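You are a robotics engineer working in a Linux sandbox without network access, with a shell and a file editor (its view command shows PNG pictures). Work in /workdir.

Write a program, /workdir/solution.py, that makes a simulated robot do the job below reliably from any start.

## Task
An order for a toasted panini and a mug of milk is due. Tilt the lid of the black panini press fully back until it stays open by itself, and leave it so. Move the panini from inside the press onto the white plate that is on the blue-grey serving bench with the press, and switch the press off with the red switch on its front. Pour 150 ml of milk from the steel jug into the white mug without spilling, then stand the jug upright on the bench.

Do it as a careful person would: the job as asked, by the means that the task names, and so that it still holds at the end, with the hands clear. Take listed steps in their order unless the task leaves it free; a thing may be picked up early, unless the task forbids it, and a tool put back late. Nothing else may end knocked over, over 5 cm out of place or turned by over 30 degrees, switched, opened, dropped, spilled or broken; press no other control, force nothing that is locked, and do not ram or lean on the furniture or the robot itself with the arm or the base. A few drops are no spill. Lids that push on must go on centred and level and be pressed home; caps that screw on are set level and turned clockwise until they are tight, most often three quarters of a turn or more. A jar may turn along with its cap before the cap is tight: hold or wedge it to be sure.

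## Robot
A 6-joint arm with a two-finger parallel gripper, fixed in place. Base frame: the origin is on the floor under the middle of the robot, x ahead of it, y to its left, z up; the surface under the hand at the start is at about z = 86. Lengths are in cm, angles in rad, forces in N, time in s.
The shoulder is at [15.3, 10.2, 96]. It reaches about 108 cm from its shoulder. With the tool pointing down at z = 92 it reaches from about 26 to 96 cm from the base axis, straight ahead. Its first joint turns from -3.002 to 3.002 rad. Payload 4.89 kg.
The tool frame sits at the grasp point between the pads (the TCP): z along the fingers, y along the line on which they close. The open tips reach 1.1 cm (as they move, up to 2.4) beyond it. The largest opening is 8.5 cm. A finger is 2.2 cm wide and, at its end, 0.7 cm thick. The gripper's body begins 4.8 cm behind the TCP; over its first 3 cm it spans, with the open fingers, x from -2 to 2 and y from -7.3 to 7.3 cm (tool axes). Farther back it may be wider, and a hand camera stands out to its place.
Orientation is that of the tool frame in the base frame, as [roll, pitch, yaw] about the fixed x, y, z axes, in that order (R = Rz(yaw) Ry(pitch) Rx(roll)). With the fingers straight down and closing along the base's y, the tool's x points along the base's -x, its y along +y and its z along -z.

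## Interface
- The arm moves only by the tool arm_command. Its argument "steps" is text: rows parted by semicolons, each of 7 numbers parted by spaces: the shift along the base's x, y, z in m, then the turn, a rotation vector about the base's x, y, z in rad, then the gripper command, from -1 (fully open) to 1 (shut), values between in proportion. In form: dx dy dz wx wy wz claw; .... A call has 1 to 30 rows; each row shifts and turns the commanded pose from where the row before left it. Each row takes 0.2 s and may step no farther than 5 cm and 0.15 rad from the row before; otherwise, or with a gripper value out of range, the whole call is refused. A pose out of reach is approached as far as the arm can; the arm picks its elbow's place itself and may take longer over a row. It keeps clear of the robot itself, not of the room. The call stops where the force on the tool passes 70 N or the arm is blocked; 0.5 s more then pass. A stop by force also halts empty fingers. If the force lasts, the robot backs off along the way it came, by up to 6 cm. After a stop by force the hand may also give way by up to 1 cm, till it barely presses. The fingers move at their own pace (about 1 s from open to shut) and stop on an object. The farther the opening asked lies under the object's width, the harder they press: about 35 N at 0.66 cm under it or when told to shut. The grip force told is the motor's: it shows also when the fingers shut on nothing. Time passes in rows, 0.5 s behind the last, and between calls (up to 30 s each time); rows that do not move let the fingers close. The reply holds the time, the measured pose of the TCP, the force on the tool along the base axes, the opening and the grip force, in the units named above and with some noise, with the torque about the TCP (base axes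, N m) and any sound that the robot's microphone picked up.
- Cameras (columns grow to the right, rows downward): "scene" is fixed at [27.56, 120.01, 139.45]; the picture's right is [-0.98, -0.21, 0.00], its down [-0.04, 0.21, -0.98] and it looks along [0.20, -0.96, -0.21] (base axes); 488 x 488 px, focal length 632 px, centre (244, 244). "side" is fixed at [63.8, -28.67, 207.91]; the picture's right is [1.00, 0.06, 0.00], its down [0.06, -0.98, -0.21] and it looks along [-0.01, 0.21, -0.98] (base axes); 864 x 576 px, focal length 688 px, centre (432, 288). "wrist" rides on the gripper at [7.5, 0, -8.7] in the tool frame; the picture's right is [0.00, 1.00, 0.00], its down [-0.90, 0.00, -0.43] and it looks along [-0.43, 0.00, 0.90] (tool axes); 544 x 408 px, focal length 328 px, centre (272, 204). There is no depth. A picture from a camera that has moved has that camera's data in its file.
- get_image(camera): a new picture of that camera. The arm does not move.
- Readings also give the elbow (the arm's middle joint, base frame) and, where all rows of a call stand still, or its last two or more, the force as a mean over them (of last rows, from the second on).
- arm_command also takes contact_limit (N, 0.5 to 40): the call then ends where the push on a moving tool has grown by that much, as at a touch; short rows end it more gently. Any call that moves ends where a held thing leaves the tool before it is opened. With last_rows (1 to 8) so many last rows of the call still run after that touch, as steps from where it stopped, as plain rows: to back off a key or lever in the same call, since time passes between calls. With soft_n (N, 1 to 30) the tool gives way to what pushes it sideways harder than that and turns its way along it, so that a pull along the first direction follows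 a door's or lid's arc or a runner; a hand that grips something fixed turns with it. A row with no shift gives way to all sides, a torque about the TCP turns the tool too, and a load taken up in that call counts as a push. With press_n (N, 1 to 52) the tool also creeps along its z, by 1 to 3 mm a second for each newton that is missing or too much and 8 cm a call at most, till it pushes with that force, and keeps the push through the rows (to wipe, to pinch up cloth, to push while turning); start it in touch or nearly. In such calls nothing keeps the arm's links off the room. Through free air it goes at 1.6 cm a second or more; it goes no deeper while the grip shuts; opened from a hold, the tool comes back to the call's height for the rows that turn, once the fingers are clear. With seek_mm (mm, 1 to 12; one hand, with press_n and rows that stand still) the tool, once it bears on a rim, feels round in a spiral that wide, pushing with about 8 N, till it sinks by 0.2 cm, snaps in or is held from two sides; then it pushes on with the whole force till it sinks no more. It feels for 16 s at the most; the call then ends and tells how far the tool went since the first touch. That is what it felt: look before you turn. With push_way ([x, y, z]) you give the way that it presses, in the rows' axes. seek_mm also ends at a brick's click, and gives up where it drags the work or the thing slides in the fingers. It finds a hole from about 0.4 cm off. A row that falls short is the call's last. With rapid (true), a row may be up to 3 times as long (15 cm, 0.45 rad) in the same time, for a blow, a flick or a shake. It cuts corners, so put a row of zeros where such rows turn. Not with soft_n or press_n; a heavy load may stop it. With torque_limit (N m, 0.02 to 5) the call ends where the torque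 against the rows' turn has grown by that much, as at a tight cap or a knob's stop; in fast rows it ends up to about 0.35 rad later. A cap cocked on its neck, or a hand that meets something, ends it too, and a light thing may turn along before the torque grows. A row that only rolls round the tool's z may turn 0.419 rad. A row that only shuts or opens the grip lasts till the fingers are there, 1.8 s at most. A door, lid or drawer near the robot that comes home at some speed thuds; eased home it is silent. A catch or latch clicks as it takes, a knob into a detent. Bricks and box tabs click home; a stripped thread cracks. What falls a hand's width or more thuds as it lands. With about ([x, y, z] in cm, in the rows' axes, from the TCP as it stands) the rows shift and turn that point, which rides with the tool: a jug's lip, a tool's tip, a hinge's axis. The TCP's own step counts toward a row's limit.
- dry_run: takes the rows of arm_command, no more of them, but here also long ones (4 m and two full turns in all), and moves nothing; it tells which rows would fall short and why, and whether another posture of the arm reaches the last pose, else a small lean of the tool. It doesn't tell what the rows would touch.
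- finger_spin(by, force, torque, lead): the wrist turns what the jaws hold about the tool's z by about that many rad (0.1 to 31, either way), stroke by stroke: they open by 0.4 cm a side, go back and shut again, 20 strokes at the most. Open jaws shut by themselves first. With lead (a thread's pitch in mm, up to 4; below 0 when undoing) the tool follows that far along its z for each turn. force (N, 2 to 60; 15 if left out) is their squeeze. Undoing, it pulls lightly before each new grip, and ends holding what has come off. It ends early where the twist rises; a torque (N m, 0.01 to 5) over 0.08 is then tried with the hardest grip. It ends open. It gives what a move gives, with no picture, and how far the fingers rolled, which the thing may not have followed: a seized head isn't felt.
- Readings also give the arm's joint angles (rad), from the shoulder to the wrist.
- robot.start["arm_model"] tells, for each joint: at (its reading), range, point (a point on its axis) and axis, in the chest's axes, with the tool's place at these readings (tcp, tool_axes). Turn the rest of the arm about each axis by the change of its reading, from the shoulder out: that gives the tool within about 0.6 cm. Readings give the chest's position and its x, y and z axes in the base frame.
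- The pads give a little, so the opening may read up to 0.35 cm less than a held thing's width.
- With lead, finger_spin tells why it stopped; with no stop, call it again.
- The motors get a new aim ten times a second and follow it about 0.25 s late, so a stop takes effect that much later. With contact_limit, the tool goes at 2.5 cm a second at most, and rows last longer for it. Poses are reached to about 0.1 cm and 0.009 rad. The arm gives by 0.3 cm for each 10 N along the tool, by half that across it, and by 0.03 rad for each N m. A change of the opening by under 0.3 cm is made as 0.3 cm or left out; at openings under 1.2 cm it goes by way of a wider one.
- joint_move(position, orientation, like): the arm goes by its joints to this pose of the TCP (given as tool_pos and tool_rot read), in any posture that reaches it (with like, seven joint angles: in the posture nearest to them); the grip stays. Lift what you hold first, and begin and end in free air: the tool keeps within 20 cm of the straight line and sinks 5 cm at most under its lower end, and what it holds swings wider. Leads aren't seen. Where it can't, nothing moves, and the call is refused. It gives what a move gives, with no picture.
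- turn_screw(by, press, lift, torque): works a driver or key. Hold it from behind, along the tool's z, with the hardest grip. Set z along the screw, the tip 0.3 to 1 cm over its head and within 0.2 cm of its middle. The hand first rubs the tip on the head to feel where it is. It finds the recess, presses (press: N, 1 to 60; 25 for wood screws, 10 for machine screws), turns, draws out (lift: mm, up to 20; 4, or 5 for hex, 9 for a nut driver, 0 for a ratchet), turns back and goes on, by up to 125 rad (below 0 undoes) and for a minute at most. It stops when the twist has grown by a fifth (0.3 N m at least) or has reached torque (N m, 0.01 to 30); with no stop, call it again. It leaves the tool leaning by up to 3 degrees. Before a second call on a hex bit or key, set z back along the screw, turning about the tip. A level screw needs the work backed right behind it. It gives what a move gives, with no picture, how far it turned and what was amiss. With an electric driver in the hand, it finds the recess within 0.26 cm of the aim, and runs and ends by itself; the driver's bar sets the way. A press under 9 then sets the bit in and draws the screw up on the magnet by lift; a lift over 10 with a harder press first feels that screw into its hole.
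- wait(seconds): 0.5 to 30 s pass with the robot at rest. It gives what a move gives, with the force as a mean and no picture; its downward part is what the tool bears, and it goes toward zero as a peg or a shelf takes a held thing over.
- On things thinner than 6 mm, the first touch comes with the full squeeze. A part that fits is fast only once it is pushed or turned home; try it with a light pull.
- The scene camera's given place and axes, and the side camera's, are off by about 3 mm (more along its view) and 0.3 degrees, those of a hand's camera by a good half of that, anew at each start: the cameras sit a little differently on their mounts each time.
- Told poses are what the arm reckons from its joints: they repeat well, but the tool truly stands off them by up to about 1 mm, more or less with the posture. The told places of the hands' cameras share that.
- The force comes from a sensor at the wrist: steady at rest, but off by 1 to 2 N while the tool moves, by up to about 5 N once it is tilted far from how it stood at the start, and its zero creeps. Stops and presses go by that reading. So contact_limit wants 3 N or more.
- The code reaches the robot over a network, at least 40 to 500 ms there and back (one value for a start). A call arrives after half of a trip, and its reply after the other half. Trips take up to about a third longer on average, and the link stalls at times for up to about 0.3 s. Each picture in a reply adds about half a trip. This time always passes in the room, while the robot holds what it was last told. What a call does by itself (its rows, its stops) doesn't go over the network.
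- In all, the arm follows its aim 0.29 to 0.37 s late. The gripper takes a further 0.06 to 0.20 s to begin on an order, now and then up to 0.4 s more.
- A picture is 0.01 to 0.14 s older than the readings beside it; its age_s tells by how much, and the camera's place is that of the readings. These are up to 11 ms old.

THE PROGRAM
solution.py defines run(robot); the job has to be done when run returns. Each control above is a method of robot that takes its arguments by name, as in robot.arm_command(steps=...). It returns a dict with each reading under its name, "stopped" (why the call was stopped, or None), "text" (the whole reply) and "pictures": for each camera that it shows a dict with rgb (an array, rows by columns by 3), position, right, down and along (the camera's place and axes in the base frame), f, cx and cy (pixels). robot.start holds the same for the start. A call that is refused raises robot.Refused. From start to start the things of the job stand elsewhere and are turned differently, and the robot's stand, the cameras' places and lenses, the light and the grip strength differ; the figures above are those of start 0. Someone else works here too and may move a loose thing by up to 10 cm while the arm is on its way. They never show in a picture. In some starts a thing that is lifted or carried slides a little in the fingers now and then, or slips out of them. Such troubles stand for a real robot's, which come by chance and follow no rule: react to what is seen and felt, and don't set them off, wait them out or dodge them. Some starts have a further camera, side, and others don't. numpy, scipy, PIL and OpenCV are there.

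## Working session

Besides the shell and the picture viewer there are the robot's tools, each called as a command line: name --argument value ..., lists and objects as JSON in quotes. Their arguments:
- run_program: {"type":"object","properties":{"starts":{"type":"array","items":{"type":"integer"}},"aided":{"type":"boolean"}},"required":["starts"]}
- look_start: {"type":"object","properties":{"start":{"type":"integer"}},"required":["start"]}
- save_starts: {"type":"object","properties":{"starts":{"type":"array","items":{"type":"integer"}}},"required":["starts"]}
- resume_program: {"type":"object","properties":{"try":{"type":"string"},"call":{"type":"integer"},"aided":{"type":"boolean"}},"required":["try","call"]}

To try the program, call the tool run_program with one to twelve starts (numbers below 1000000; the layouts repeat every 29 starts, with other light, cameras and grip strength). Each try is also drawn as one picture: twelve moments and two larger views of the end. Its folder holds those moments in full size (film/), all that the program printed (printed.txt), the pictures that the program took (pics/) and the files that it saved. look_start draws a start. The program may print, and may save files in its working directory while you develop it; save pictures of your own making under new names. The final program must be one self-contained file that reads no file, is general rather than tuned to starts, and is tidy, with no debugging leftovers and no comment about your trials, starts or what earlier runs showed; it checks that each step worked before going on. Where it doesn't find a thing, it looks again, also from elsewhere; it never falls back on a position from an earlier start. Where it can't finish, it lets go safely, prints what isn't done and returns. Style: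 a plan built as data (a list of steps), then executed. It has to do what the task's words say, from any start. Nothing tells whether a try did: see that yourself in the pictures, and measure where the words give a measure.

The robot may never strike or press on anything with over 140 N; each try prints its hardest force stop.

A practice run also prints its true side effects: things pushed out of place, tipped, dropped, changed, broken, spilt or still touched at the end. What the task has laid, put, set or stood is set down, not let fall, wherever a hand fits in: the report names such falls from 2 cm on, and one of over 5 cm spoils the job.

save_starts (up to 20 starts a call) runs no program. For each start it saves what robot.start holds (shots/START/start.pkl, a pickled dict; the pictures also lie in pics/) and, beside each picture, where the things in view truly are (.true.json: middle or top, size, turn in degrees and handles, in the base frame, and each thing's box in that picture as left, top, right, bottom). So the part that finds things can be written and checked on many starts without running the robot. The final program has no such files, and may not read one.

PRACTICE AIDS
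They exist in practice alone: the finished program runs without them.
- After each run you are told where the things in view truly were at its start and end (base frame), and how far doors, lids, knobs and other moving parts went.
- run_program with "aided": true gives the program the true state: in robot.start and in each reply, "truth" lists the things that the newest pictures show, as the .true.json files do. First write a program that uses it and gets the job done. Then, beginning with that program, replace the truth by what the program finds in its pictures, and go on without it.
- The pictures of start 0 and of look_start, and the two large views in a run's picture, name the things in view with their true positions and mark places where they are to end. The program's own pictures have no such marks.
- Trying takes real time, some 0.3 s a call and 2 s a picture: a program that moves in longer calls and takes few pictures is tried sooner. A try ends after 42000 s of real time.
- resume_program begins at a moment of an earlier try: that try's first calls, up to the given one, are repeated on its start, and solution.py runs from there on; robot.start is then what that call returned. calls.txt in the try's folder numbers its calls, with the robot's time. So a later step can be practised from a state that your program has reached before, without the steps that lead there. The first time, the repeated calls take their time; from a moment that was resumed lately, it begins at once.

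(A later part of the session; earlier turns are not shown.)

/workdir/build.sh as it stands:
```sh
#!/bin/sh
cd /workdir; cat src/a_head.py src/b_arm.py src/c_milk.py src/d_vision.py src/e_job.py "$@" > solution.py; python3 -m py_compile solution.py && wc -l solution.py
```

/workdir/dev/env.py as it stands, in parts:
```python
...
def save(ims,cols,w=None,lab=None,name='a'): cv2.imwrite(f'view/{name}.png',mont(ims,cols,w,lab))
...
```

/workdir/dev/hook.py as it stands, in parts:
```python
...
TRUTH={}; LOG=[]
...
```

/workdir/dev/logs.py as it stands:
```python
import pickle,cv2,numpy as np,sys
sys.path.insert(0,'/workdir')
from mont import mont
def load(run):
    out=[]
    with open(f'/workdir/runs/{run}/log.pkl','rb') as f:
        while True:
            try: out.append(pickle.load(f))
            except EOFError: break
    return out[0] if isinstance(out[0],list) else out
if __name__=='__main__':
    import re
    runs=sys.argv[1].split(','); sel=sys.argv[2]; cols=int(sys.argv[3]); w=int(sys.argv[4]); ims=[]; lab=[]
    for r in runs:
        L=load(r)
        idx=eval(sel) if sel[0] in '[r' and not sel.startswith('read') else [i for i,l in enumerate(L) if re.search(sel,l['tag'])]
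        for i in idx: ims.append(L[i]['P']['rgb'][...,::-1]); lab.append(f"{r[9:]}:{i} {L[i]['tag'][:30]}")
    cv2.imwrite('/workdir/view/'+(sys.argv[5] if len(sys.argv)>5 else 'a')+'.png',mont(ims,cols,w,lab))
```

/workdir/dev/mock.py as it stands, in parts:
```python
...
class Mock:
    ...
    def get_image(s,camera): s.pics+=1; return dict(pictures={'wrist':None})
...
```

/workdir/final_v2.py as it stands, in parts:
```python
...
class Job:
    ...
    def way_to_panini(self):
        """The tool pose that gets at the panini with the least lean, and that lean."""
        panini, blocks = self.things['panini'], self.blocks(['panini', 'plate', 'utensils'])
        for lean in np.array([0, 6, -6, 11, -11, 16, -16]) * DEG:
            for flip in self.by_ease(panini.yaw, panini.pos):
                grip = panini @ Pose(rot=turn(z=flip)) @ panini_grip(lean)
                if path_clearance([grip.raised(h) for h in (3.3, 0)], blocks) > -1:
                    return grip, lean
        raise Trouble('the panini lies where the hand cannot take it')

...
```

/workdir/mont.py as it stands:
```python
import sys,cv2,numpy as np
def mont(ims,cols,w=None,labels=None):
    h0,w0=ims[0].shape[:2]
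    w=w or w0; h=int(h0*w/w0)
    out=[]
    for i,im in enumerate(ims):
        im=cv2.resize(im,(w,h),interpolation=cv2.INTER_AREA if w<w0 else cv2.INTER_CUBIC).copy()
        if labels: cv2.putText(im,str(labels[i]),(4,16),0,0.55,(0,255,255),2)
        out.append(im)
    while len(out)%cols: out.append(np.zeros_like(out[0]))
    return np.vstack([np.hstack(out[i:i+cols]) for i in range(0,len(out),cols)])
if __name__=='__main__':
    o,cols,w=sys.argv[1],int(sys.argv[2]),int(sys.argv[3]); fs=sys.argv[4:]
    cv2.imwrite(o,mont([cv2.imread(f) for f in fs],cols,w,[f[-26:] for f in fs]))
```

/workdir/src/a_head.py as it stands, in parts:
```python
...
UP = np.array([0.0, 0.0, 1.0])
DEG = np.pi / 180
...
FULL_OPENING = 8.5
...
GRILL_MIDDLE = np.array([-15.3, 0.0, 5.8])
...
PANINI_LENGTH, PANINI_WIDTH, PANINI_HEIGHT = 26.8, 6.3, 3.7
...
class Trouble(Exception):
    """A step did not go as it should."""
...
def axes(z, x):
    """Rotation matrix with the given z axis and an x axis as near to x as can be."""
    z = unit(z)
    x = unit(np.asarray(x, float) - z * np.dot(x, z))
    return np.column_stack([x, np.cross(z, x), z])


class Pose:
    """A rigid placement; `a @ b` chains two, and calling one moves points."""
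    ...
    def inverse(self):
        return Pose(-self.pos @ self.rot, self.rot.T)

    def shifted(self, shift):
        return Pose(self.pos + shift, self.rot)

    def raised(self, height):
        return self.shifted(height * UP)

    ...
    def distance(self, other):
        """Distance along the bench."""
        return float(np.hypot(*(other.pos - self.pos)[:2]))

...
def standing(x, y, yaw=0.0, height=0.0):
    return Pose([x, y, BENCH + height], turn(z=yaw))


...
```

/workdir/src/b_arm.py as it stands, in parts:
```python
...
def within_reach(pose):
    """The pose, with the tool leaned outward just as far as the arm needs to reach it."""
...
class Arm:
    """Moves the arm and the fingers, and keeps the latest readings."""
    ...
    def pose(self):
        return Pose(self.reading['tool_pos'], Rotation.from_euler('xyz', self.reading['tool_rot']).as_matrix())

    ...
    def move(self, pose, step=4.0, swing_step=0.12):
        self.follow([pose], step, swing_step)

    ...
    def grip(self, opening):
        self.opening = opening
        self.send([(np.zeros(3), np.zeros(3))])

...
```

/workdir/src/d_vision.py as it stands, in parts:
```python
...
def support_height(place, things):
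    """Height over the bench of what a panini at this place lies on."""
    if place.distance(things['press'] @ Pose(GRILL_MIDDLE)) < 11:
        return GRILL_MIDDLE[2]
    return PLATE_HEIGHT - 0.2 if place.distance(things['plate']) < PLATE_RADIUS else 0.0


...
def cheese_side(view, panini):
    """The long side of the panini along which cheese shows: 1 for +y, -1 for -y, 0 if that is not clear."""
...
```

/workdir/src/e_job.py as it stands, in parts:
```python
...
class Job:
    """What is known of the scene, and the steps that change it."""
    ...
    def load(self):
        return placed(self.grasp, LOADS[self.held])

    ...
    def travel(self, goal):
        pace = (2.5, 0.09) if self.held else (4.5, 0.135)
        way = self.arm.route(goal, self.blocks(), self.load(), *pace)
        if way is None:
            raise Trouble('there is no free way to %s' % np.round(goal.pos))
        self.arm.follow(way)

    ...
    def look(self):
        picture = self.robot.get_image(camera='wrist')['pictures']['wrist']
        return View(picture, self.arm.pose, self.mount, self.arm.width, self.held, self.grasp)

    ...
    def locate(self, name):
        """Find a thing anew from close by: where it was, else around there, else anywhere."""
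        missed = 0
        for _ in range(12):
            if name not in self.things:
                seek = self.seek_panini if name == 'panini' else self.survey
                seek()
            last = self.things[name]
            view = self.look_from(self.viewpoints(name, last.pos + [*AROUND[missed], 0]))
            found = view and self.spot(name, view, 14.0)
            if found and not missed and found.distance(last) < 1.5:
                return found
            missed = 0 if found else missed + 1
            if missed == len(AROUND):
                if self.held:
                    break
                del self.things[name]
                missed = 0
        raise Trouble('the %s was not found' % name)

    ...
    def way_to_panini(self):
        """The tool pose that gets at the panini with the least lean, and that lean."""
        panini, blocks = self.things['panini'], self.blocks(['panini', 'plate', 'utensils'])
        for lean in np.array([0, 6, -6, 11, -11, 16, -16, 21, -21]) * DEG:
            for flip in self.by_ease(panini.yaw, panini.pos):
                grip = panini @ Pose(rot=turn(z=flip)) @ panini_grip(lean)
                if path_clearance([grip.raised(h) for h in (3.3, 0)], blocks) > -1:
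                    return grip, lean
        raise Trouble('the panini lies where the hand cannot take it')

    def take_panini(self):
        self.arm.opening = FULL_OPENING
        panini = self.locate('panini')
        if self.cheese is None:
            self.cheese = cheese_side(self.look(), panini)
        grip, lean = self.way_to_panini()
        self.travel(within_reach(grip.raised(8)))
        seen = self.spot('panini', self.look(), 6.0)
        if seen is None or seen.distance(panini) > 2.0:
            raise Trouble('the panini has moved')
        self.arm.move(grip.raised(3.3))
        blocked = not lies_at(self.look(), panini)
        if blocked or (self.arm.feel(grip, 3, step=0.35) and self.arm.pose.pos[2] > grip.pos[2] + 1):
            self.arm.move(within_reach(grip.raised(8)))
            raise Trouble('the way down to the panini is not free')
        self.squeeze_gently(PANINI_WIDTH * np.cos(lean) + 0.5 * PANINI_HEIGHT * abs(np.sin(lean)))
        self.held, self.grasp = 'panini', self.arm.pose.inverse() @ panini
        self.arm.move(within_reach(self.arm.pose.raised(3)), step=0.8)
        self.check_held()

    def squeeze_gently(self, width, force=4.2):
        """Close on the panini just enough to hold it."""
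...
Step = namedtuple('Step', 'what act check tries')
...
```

```bash
cd /workdir && python3 - <<'EOF'
exec(open('/workdir/dev/env.py').read())
L=load('046_start137')
for i,l in enumerate(L[:40]):
    t=l['truth'].get('cheese panini'); 
    if i>8: print(i,l['clock'],l['tag'][:40],l['p'].round(1),t and t['centre'],l['things'].get('panini',[np.zeros(1)])[0].round(1))
EOF
cat runs/046_start137/calls.txt | sed -n 30,125p | awk '{printf "%s:%s:%s ",$1,$2,substr($4,1,3)}'
```

```text
9 53.6 locate:plate<serve_panini [ 50.6 -22.9 115.1] [93.0, -7.0, 93.7] [0.]
10 57.3 seek_panini<locate:panini<take_panini<se [ 89.9  -8.  110.6] [93.0, -7.0, 93.7] [93.1 -7.3 91.8]
11 58.8 locate:panini<take_panini<serve_panini [ 89.7  -7.9 110.7] [93.0, -7.0, 93.7] [93.  -7.  91.8]
12 58.8 take_panini<serve_panini [ 89.7  -7.9 110.7] [93.0, -7.0, 93.7] [92.9 -7.3 91.8]
13 61.2 take_panini<serve_panini [ 93.   -7.2 102.1] [100.2, -7.3, 93.7] [92.9 -7.3 91.8]
14 65.0 locate:plate<serve_panini [ 50.7 -22.9 115.1] [101.5, -7.4, 93.7] [100.1  -7.5  91.8]
15 69.0 locate:panini<take_panini<serve_panini [ 93.5  -8.3 111. ] [101.5, -7.4, 93.7] [100.1  -7.5  91.8]
16 71.0 take_panini<serve_panini [100.8  -7.6 103.3] [101.5, -7.4, 93.7] [101.5  -7.6  91.8]
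17 72.5 take_panini<serve_panini [100.8  -7.6  98.4] [101.5, -7.4, 93.7] [101.5  -7.4  91.8]
18 166.4 locate:plate<serve_panini [ 50.8 -22.9 115.1] [102.0, -7.4, 93.7] [101.5  -7.5  91.8]
19 170.3 locate:panini<take_panini<serve_panini [ 94.9  -8.5 110.9] [102.0, -7.4, 93.7] [101.5  -7.5  91.8]
20 172.3 take_panini<serve_panini [101.2  -7.5 103.3] [102.0, -7.4, 93.7] [101.8  -7.5  91.8]
21 173.9 take_panini<serve_panini [101.3  -7.6  98.5] [102.0, -7.4, 93.7] [101.9  -7.4  91.8]
22 256.1 locate:plate<serve_panini [ 50.7 -22.8 115.1] [102.3, -7.4, 93.7] [101.8  -7.5  91.8]
23 260.1 locate:panini<take_panini<serve_panini [ 95.2  -8.4 111. ] [102.3, -7.4, 93.7] [101.8  -7.5  91.8]
24 262.1 take_panini<serve_panini [101.5  -7.5 103.1] [102.3, -7.4, 93.7] [102.2  -7.5  91.8]
25 263.7 take_panini<serve_panini [101.6  -7.4  98.5] [102.3, -7.4, 93.7] [102.3  -7.6  91.8]
26 365.6 locate:plate<serve_panini [ 50.7 -22.9 115.1] [102.5, -7.3, 93.7] [102.1  -7.5  91.8]
27 369.6 locate:panini<take_panini<serve_panini [ 95.6  -8.4 111. ] [102.5, -7.3, 93.7] [102.1  -7.5  91.8]
28 371.5 take_panini<serve_panini [101.8  -7.6 103.2] [102.5, -7.3, 93.7] [102.4  -7.5  91.8]
29 373.1 take_panini<serve_panini [101.8  -7.6  98.5] [102.5, -7.3, 93.7] [102.5  -7.4  91.8]
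30 456.4 locate:plate<serve_panini [ 50.6 -22.9 115. ] [102.8, -7.3, 93.7] [102.4  -7.5  91.8]
31 461.1 locate:panini<take_panini<serve_panini [ 95.9  -8.5 111. ] [102.8, -7.3, 93.7] [102.4  -7.5  91.8]
32 463.0 take_panini<serve_panini [102.   -7.4 103.4] [102.8, -7.3, 93.7] [102.8  -7.3  91.8]
33 465.4 take_panini<serve_panini [102.3  -7.2  98.3] [102.8, -7.3, 93.7] [102.8  -7.   91.8]
34 565.9 locate:plate<serve_panini [ 50.7 -22.9 115. ] [103.2, -7.2, 93.7] [102.7  -7.3  91.8]
35 569.9 locate:panini<take_panini<serve_panini [ 96.1  -8.3 111. ] [103.2, -7.2, 93.7] [102.7  -7.3  91.8]
36 573.9 locate:plate<serve_panini [ 50.7 -22.9 115. ] [103.2, -7.2, 93.7] [103.1  -7.3  91.8]
37 577.8 locate:panini<take_panini<serve_panini [ 96.6  -8.2 111. ] [103.2, -7.2, 93.7] [103.1  -7.3  91.8]
38 581.9 locate:plate<serve_panini [ 50.6 -22.9 115. ] [103.2, -7.2, 93.7] [103.1  -7.3  91.8]
39 586.5 locate:panini<take_panini<serve_panini [ 96.4  -8.2 111.1] [103.2, -7.2, 93.7] [103.1  -7.3  91.8]
30:57.3:arm 31:57.5:get 32:58.8:arm 33:59.1:get 34:59.6:get 35:61.2:arm 36:61.5:get 37:65.0:arm 38:65.3:get 39:69.0:arm 40:69.2:get 41:71.0:arm 42:71.2:get 43:72.5:arm 44:72.8:get 45:75.7:arm 46:77.1:arm 47:78.3:arm 48:79.6:wai 49:80.8:arm 50:82.0:arm 51:83.2:wai 52:84.4:arm 53:85.6:arm 54:86.8:wai 55:88.0:arm 56:89.2:arm 57:90.5:wai 58:91.7:arm 59:92.9:arm 60:94.1:wai 61:95.3:arm 62:96.5:arm 63:97.7:wai 64:98.9:arm 65:100.1:arm 66:101.4:wai 67:102.6:arm 68:103.8:arm 69:105.0:wai 70:106.2:arm 71:107.6:arm 72:108.8:wai 73:110.1:arm 74:111.3:arm 75:112.5:wai 76:113.7:arm 77:115.1:arm 78:116.3:wai 79:117.5:arm 80:118.7:arm 81:120.0:wai 82:121.2:arm 83:122.4:arm 84:123.6:wai 85:124.8:arm 86:126.0:arm 87:127.3:wai 88:128.5:arm 89:129.7:arm 90:130.9:wai 91:132.1:arm 92:133.3:arm 93:134.6:wai 94:135.8:arm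 95:137.2:arm 96:138.4:wai 97:139.6:arm 98:141.0:arm 99:142.2:wai 100:143.5:arm 101:145.5:arm 102:146.7:wai 103:147.9:arm 104:149.9:arm 105:151.2:wai 106:152.4:arm 107:153.8:arm 108:155.0:wai 109:156.2:arm 110:158.4:wai 111:159.8:arm 112:161.2:arm 113:162.6:arm 114:166.4:arm 115:166.6:get 116:170.3:arm 117:170.5:get 118:172.3:arm 119:172.6:get 120:173.9:arm 121:174.2:get 122:177.1:arm 123:178.5:arm 124:179.7:arm 125:180.9:wai 
```

```bash
cd /workdir && python3 dev/logs.py 046_start137 "[8,13,15,16,17,33]" 3 560
```

```text
(no output)
```

View /workdir/view/a.png

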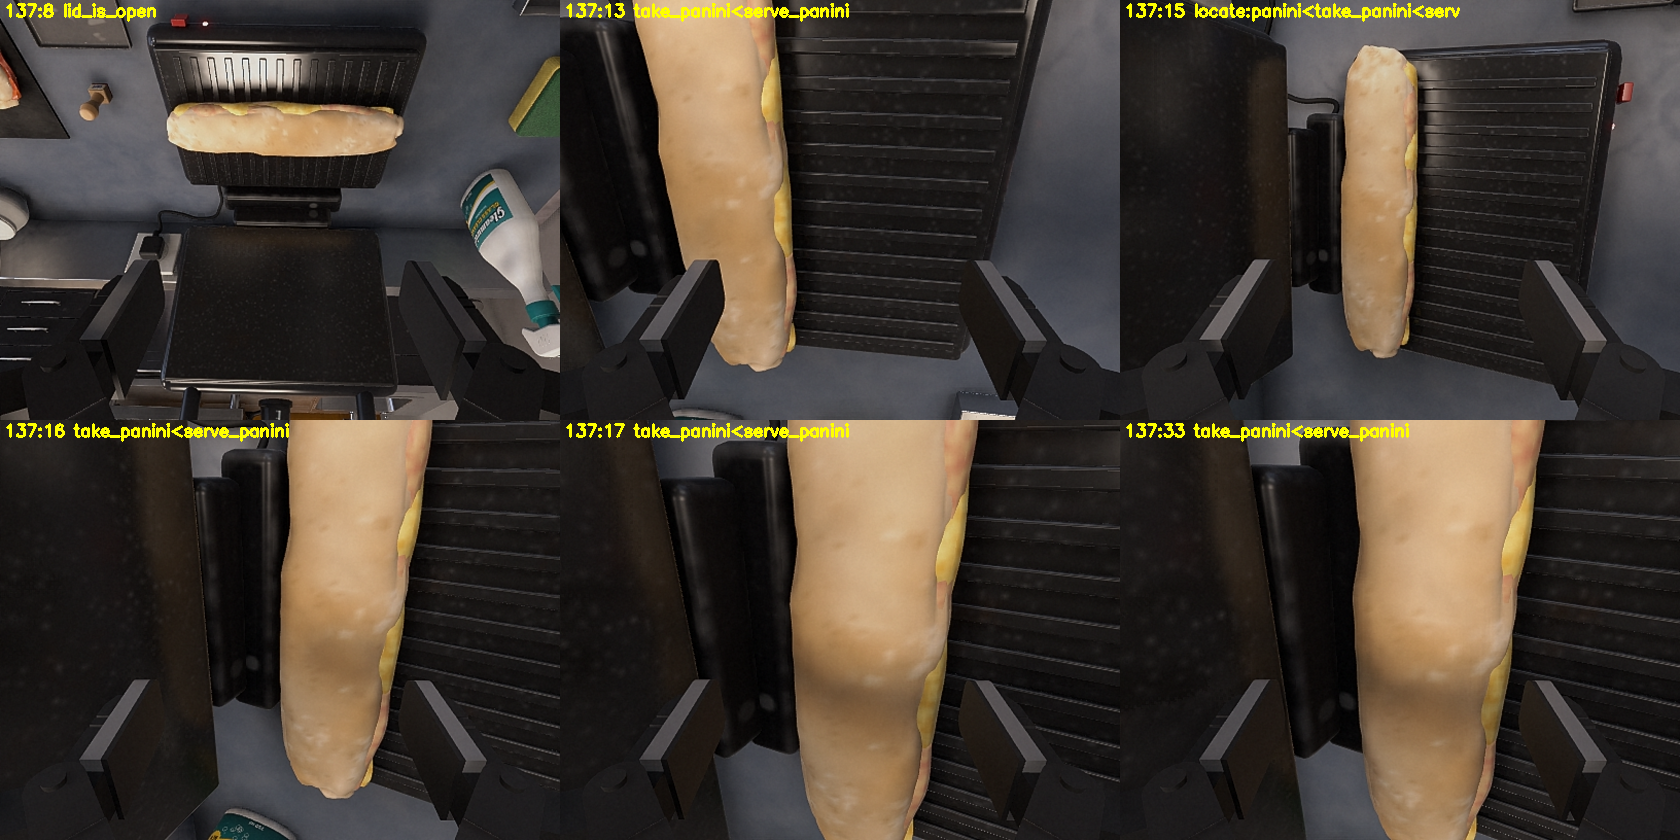

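```bash
cd /workdir && python3 - <<'EOF'
s=open('src/e_job.py').read()
def rep(a,b):
    global s
    assert s.count(a)==1,(s.count(a),a); s=s.replace(a,b)
rep("np.array([0, 6, -6, 11, -11, 16, -16, 21, -21])","np.array([0, 6, -6, 11, -11, 16, -16])")
rep('''    def take_panini(self):
        self.arm.opening = FULL_OPENING
        panini = self.locate('panini')
        if self.cheese is None:
            self.cheese = cheese_side(self.look(), panini)
''','''    def draw_panini_in(self):
        """If the panini lies too near the lid to be gripped, hook it forward with the shut fingers."""
        press, panini = self.things['press'], self.things['panini']
        back, too_far = press.rot[:, 0], (press.inverse() @ panini).pos[0] - GRILL_MIDDLE[0]
        if too_far < 4.5 or support_height(panini, self.things) < GRILL_MIDDLE[2]:
            return False
        half_depth = PANINI_WIDTH / 2 / max(abs(panini.rot[:, 1] @ back), 0.5)
        tips = panini.pos + (half_depth + 1.1) * back + PANINI_HEIGHT / 2 * UP
        hook = Pose(tips, axes(np.tan(23 * DEG) * back - UP, -press.rot[:, 1])) @ Pose([0, 0, -2.4])
        self.arm.opening = 0.0
        self.travel(hook.shifted(4 * UP - 7 * back))
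        self.arm.move(hook.raised(3.5), step=1.5)
        self.arm.feel(hook, 3, step=0.25)
        self.arm.feel(self.arm.pose.shifted(-(too_far + 0.5) * back), 6, step=0.4)
        self.arm.move(self.arm.pose.shifted(back), step=1)
        self.arm.move(self.arm.pose.raised(7), step=2)
        self.arm.opening = FULL_OPENING
        return True

    def take_panini(self):
        self.arm.opening = FULL_OPENING
        panini = self.locate('panini')
        if self.cheese is None:
            self.cheese = cheese_side(self.look(), panini)
        if self.draw_panini_in():
            panini = self.locate('panini')
''')
open('src/e_job.py','w').write(s)
EOF
cat > dev/back.py <<'EOF'

def setup(job):
    job.lid_up=True; job.cheese=1; job.things.update(press=standing(108.3,-7),plate=standing(47.2,-22.8),mug=standing(36.3,7.3,42*DEG),jug=standing(37,27.4,232*DEG),panini=standing(101,-7.4,90*DEG,5.8))
_f=Arm.feel
def feel(self,pose,force,step=.3):
    r=_f(self,pose,force,step); print('feel',r,pose.pos.round(1),self.reading['tool_pos'],self.reading['force']); return r
Arm.feel=feel
_d=Job.draw_panini_in
def dr(self):
    r=_d(self); print('drawn',r); return r
Job.draw_panini_in=dr
_mv=Arm.move
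def mv(self,*a,**k):
    _mv(self,*a,**k)
    if sys._getframe(1).f_code.co_name=='draw_panini_in': self.robot.get_image(camera='scene'); self.robot.get_image(camera='wrist'); print(TRUTH['cheese panini']['centre'],TRUTH['cheese panini']['yaw'],TRUTH['panini press lid']['now'])
Arm.move=mv
PLAN=[Step('setup',setup,None,1),PLAN[3]._replace(tries=2)]
EOF
./build.sh dev/hook.py dev/back.py
```

```text
1641 solution.py
```

resume_program --try "046_start137" --call 38 --aided true

```text
start 137: the program ran to its end; ended at 199 s after 108 calls; force stops 0; side effects: none; picture: runs/047_start137/film.png
truly, at the start (base frame, cm): panini press lid middle [95.4, -7.0, 97.9], turned to 11.5 degrees (shut 0.0, open 100.0); cheese panini middle [93.0, -7.0, 93.6], turned 0.0 degrees; side plate middle [47.2, -22.8, 87.0], turned 156.0 degrees; panini press switch middle [82.9, -18.0, 88.7], turned to 7.0 degrees (shut -7.0, open 7.0); steel milk jug middle [38.2, 28.9, 91.5], turned 52.0 degrees; mug middle [37.7, 8.6, 90.7], turned 42.0 degrees; serving bench top [75.0, -58.3, 86.0], turned -90.0 degrees
truly, at the end (base frame, cm): panini press lid middle [112.8, -7.0, 106.1], turned to 100.0 degrees (shut 0.0, open 100.0); cheese panini middle [47.9, -23.1, 89.7], turned 0.0 degrees; side plate middle [47.2, -22.8, 87.0], turned 156.0 degrees; panini press switch middle [82.9, -18.0, 88.7], turned to 7.0 degrees (shut -7.0, open 7.0); steel milk jug middle [38.2, 28.9, 91.5], turned 52.0 degrees; mug middle [37.7, 8.6, 90.7], turned 42.0 degrees; serving bench top [75.0, -58.3, 86.0], turned -90.0 degrees; tongs middle [69.0, -8.6, 87.5], turned -90.0 degrees
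truly, parts that move: panini press lid turns from 0 (shut) to 100 (open) degrees: 11.5 at the start, 11.5 to 100 on the way, 100 at the end; panini press switch turns from -7 (shut) to 7 (open) degrees: 7 at the start, 7 to 7 on the way, 7 at the end; spray bottle trigger turns from 0 (shut) to 20 (open) degrees: -0 at the start, -0 to -0 on the way, -0 at the end
SHORT 74.7 clock: 74.7
tool_pos: [104.05, -7.56, 99.32]
tool_rot: [-2.74, -0.002, -1.569]
force: [0.0, 0.4, 1.3]
torque: [-0.05, 0.08, -0.02]
width: 0.0
grip_force: 12.2
joint angles: [-0.236, 1.262, 0.0, 0.08, 1.733, 1.48, -1.792]
elbow: [45.49, -8.78, 108.91]
out of reach, approached as far as the arm can: r | [101.5, -7.4, 93.7] 0.0 100.0 | feel True [104.7  -7.6  95.9] [104.6, -7.61, 96.68] [-0.3, 0.2, 1.5] | feel True [95.7 -7.6 96.7] [103.91, -7.54, 96.78] [-0.2, 0.0, 1.6] | [100.6, -7.3, 93.7] 0.0 100.0 | SHORT 83.2 clock: 83.2
tool_pos: [104.73, -7.57, 97.49]
tool_rot: [-2.737, -0.002, -1.578]
force: [-0.2, 0.5, 1.4]
torque: [-0.05, 0.07, -0.02]
width: 0.0
grip_force: 12.2
joint angles: [-0.234, 1.316, 0.0, 0.019, 1.731, 1.484, -1.782]
elbow: [46.18, -8.79, 106.7]
out of reach, approached as far as the arm can | [100.6, -7.3, 93.7] 0.0 100.0 | drawn True | lean 16 [100.1  -7.4  95. ] | lies 0.94 | feel False [100.1  -7.4  95. ] [100.12, -7.36, 94.94] [0.0, 0.7, 2.1] |  squeeze_gently 127.7 (6.33, 4.6) | move the panini onto the plate: the plate was not found | move the panini onto the plate: the plate was not found | feel True [ 47.6 -23.2  88.1] [47.61, -23.16, 90.91] [-0.6, 0.6, -0.2] | NOT DONE: move the panini onto the plate | DONE 1
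```

```bash
cd /workdir && ls runs/047_start137/pics | grep png | tr '\n' ' '; python3 - <<'EOF'
exec(open('/workdir/dev/env.py').read())
L=load('047_start137')
for i,l in enumerate(L):
    t=l['truth'].get('cheese panini'); print(i,l['clock'],l['tag'][:30],l['p'].round(1),l['width'],l['squeeze'],t and (t['centre'],t['tilt'],t['yaw']))
fs=sorted(glob.glob('runs/047_start137/pics/*_scene.png'))[-3:]
ims=[cv2.resize(cv2.imread(f)[170:320,60:260],(544,408),interpolation=cv2.INTER_CUBIC) for f in fs]
ws=[cv2.imread(sorted(g for g in glob.glob('runs/047_start137/pics/*_wrist.png') if g>f)[0]) for f in fs]
save(ims+ws+[L[i]['P']['rgb'][...,::-1] for i in (5,6,7)],3,500)
EOF
```

```text
049_wrist.png 051_wrist.png 054_wrist.png 057_scene.png 058_wrist.png 063_scene.png 064_wrist.png 066_scene.png 067_wrist.png 069_wrist.png 071_wrist.png 074_wrist.png 113_wrist.png 115_wrist.png 117_wrist.png 119_wrist.png 122_wrist.png 124_wrist.png 126_wrist.png 128_wrist.png 131_wrist.png 133_wrist.png 135_wrist.png 137_wrist.png 142_wrist.png 144_wrist.png 146_wrist.png 148_wrist.png 151_wrist.png 153_wrist.png 155_wrist.png 157_wrist.png 159_wrist.png 162_wrist.png 164_wrist.png 166_wrist.png 0 66.4 locate:plate<serve_panini [ 50.7 -22.8 115. ] 8.5 0.1 ([101.5, -7.4, 93.7], 0, 0.0)
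1 70.4 locate:panini<take_panini<serv [ 94.4  -8.3 111. ] 8.5 0.0 ([101.5, -7.4, 93.7], 0, 0.0)
2 85.7 locate:panini<take_panini<serv [ 94.7  -8.4 111. ] 8.5 0.0 ([100.6, -7.3, 93.7], 0, 0.0)
3 87.6 take_panini<serve_panini [100.1  -7.4 103.1] 8.5 0.1 ([100.6, -7.3, 93.7], 0, 0.0)
4 89.2 take_panini<serve_panini [100.1  -7.5  98.3] 8.5 0.1 ([100.6, -7.3, 93.7], 0, 0.0)
5 137.3 locate:plate<put_panini<serve_ [ 38.8 -22.9 102.1] 6.33 4.5 ([39.1, -22.8, 100.9], 0, 0.0)
6 139.3 locate:plate<put_panini<serve_ [ 47.8 -22.8 102.1] 6.33 4.6 ([48.1, -22.8, 100.8], 0, 0.0)
7 141.1 locate:plate<put_panini<serve_ [ 54.4 -23.  102.1] 6.33 4.6 ([54.8, -22.9, 100.8], 0, 0.0)
8 142.9 locate:plate<put_panini<serve_ [ 47.5 -23.  102.1] 6.33 4.6 ([47.9, -23.0, 100.9], 0, 0.0)
9 144.6 locate:plate<put_panini<serve_ [ 54.6 -23.  102.1] 6.33 4.7 ([54.9, -23.0, 100.9], 0, 0.0)
10 146.4 locate:plate<put_panini<serve_ [ 47.5 -23.1 102.1] 6.33 4.1 ([47.9, -23.1, 100.9], 0, 0.0)
11 148.2 locate:plate<put_panini<serve_ [ 54.6 -23.  102.1] 6.33 4.8 ([54.9, -23.0, 100.8], 0, 0.0)
12 150.0 locate:plate<put_panini<serve_ [ 47.6 -23.2 102.1] 6.33 4.3 ([47.9, -23.1, 100.8], 0, 0.0)
13 151.9 locate:plate<put_panini<serve_ [ 54.6 -23.1 102. ] 6.33 4.1 ([54.9, -23.1, 100.8], 0, 0.0)
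14 153.7 locate:plate<put_panini<serve_ [ 47.5 -23.2 102.1] 6.33 4.3 ([47.9, -23.1, 100.9], 1, 0.0)
15 155.5 locate:plate<put_panini<serve_ [ 54.6 -23.  102.1] 6.33 4.8 ([54.9, -23.0, 100.8], 0, 0.0)
16 157.3 locate:plate<put_panini<serve_ [ 47.5 -23.1 102.1] 6.33 4.6 ([47.9, -23.1, 100.8], 1, 0.0)
17 162.6 locate:plate<put_panini<serve_ [ 54.5 -23.1 102.1] 6.33 4.3 ([54.8, -23.0, 100.8], 0, 0.0)
18 164.4 locate:plate<put_panini<serve_ [ 47.5 -23.2 102.1] 6.33 4.6 ([47.8, -23.1, 100.9], 0, 0.0)
19 166.5 locate:plate<put_panini<serve_ [ 54.7 -23.1 102. ] 6.33 4.4 ([55.0, -23.0, 100.8], 1, 0.0)
20 168.3 locate:plate<put_panini<serve_ [ 47.5 -23.2 102.1] 6.33 4.5 ([47.9, -23.1, 100.9], 0, 0.0)
21 170.1 locate:plate<put_panini<serve_ [ 54.6 -23.  102. ] 6.33 4.2 ([54.9, -23.0, 100.8], 0, 0.0)
22 171.8 locate:plate<put_panini<serve_ [ 47.6 -23.1 102.1] 6.33 4.6 ([47.9, -23.0, 100.9], 1, 0.0)
23 173.6 locate:plate<put_panini<serve_ [ 54.6 -23.1 102.2] 6.33 4.6 ([55.0, -23.0, 100.9], 0, 0.0)
24 175.4 locate:plate<put_panini<serve_ [ 47.6 -23.2 102.1] 6.33 3.9 ([47.9, -23.1, 100.8], 0, 0.0)
25 177.2 locate:plate<put_panini<serve_ [ 54.6 -23.1 102. ] 6.33 4.2 ([54.9, -23.0, 100.8], 0, 0.0)
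26 179.0 locate:plate<put_panini<serve_ [ 47.6 -23.2 102.1] 6.33 4.4 ([47.9, -23.1, 100.8], 1, 0.0)
27 180.8 locate:plate<put_panini<serve_ [ 54.7 -23.1 102.1] 6.33 3.9 ([55.0, -23.1, 100.9], 1, 0.0)
28 182.6 locate:plate<put_panini<serve_ [ 47.6 -23.2 102.2] 6.33 4.2 ([47.9, -23.1, 100.9], 0, 0.0)
```

View /workdir/view/a.png

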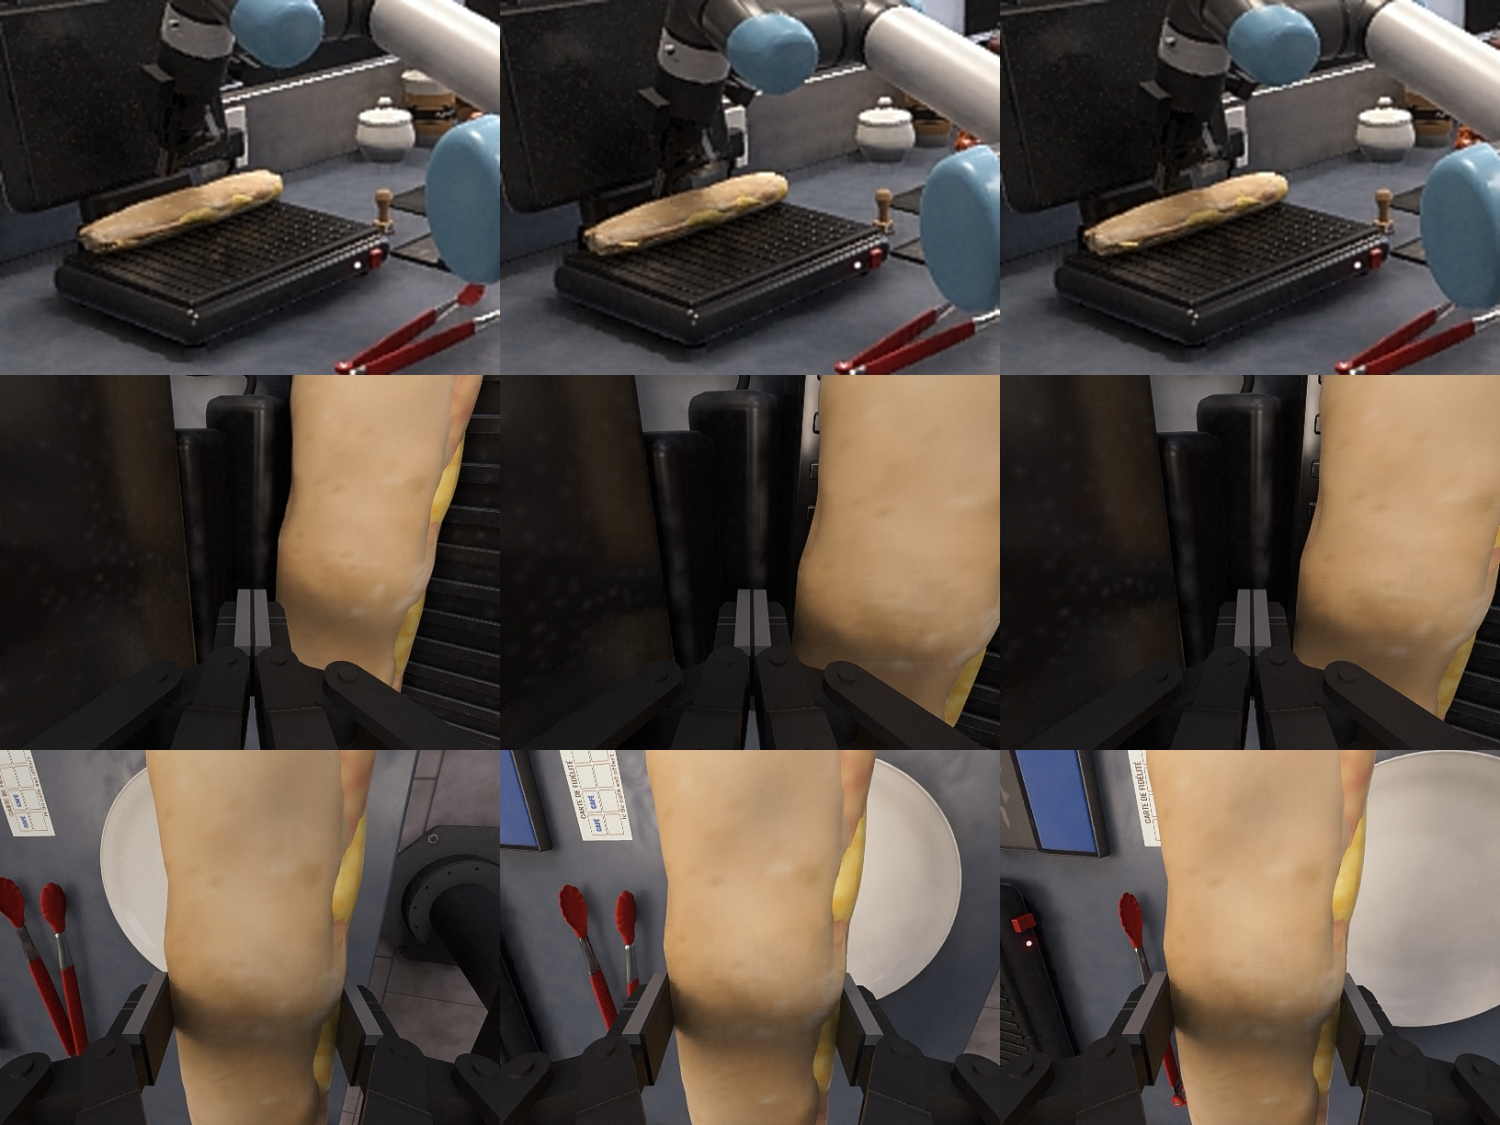

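```bash
cd /workdir && python3 - <<'EOF'
s=open('src/e_job.py').read()
def rep(a,b):
    global s
    assert s.count(a)==1,(s.count(a),a); s=s.replace(a,b)
rep("np.array([0, 6, -6, 11, -11, 16, -16])","np.array([0, 6, -6, 11, -11, 16, -16, 21, -21, 25, -25])")
a=s.index('    def draw_panini_in'); b=s.index('    def take_panini')
s=s[:a]+'''    def draw_panini_in(self):
        """With the fingers loosely round the panini, slide it away from the lid to the grill's middle."""
        press = self.things['press']
        too_far = (press.inverse() @ self.things['panini']).pos[0] - GRILL_MIDDLE[0]
        start = self.arm.pose
        self.arm.grip(PANINI_WIDTH + 0.1)
        self.arm.feel(start.shifted(-too_far * press.rot[:, 0]), 6, step=0.4)
        self.things['panini'] = self.things['panini'].shifted(self.arm.pose.pos - start.pos)
        self.arm.grip(FULL_OPENING)
        self.arm.move(within_reach(self.arm.pose.raised(8)), step=2)

'''+s[b:]
rep('''        if self.draw_panini_in():
            panini = self.locate('panini')
''','')
rep('''        self.squeeze_gently(PANINI_WIDTH * np.cos(lean) + 0.5''','''        if abs(lean) > 8 * DEG and support_height(panini, self.things) == GRILL_MIDDLE[2]:
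            self.draw_panini_in()
            raise Trouble('the panini lay too near the lid to be lifted')
        self.squeeze_gently(PANINI_WIDTH * np.cos(lean) + 0.5''')
rep("if found and not missed and found.distance(last) < 1.5:","if found and (self.held or not missed) and found.distance(last) < 1.5:")
open('src/e_job.py','w').write(s)
EOF
sed -i "s/self.robot.get_image(camera='scene'); //; s/tries=2/tries=3/" dev/back.py; ./build.sh dev/hook.py dev/back.py
```

```text
1634 solution.py
```

resume_program --try "046_start137" --call 38 --aided true

```text
start 137: the program ran to its end; ended at 133 s after 43 calls; force stops 0; side effects: none; picture: runs/048_start137/film.png
truly, at the start (base frame, cm): panini press lid middle [95.4, -7.0, 97.9], turned to 11.5 degrees (shut 0.0, open 100.0); cheese panini middle [93.0, -7.0, 93.6], turned 0.0 degrees; side plate middle [47.2, -22.8, 87.0], turned 156.0 degrees; panini press switch middle [82.9, -18.0, 88.7], turned to 7.0 degrees (shut -7.0, open 7.0); steel milk jug middle [38.2, 28.9, 91.5], turned 52.0 degrees; mug middle [37.7, 8.6, 90.7], turned 42.0 degrees; serving bench top [75.0, -58.3, 86.0], turned -90.0 degrees
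truly, at the end (base frame, cm): panini press lid middle [112.8, -7.0, 106.1], turned to 100.0 degrees (shut 0.0, open 100.0); cheese panini middle [92.9, -7.5, 93.7], turned 2.0 degrees; side plate middle [47.2, -22.8, 87.0], turned 156.0 degrees; panini press switch middle [82.9, -18.0, 88.7], turned to 7.0 degrees (shut -7.0, open 7.0); steel milk jug middle [38.2, 28.9, 91.5], turned 52.0 degrees; mug middle [37.7, 8.6, 90.7], turned 42.0 degrees; serving bench top [75.0, -58.3, 86.0], turned -90.0 degrees; tongs middle [69.0, -8.6, 87.5], turned -90.0 degrees
truly, parts that move: panini press lid turns from 0 (shut) to 100 (open) degrees: 11.5 at the start, 11.5 to 100 on the way, 100 at the end; panini press switch turns from -7 (shut) to 7 (open) degrees: 7 at the start, 7 to 7 on the way, 7 at the end; spray bottle trigger turns from 0 (shut) to 20 (open) degrees: -0 at the start, -0 to -0 on the way, -0 at the end
lean 21 [100.8  -7.6  95.2] | lies 0.92 | feel False [100.8  -7.6  95.2] [100.8, -7.58, 95.21] [-0.2, 0.5, 1.3] | feel True [92.5 -7.6 95.2] [98.8, -7.64, 95.25] [0.0, 0.2, 1.9] | [99.8, -7.4, 93.7] 0.0 100.0 | drawn None | move the panini onto the plate: the panini lay too near the lid to be lifted | lean 16 [99.2 -7.5 95. ] | lies 0.93 | feel False [99.2 -7.5 95. ] [99.24, -7.5, 95.06] [-0.1, -0.3, 1.8] | feel True [92.6 -7.5 95.1] [96.59, -7.48, 95.16] [0.7, -0.5, 3.4] | [97.3, -7.4, 93.7] 1.0 100.0 | drawn None | move the panini onto the plate: the panini lay too near the lid to be lifted | lean 11 [96.9 -7.5 94.7] | lies 0.93 | feel False [96.9 -7.5 94.7] [96.91, -7.53, 94.61] [0.5, 0.9, 2.2] | feel False [92.7 -7.5 94.6] [92.74, -7.52, 94.61] [1.3, 0.2, 2.3] | [92.9, -7.5, 93.7] 2.0 100.0 | drawn None | move the panini onto the plate: the panini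 lay too near the lid to be lifted | NOT DONE: move the panini onto the plate | DONE 1
```

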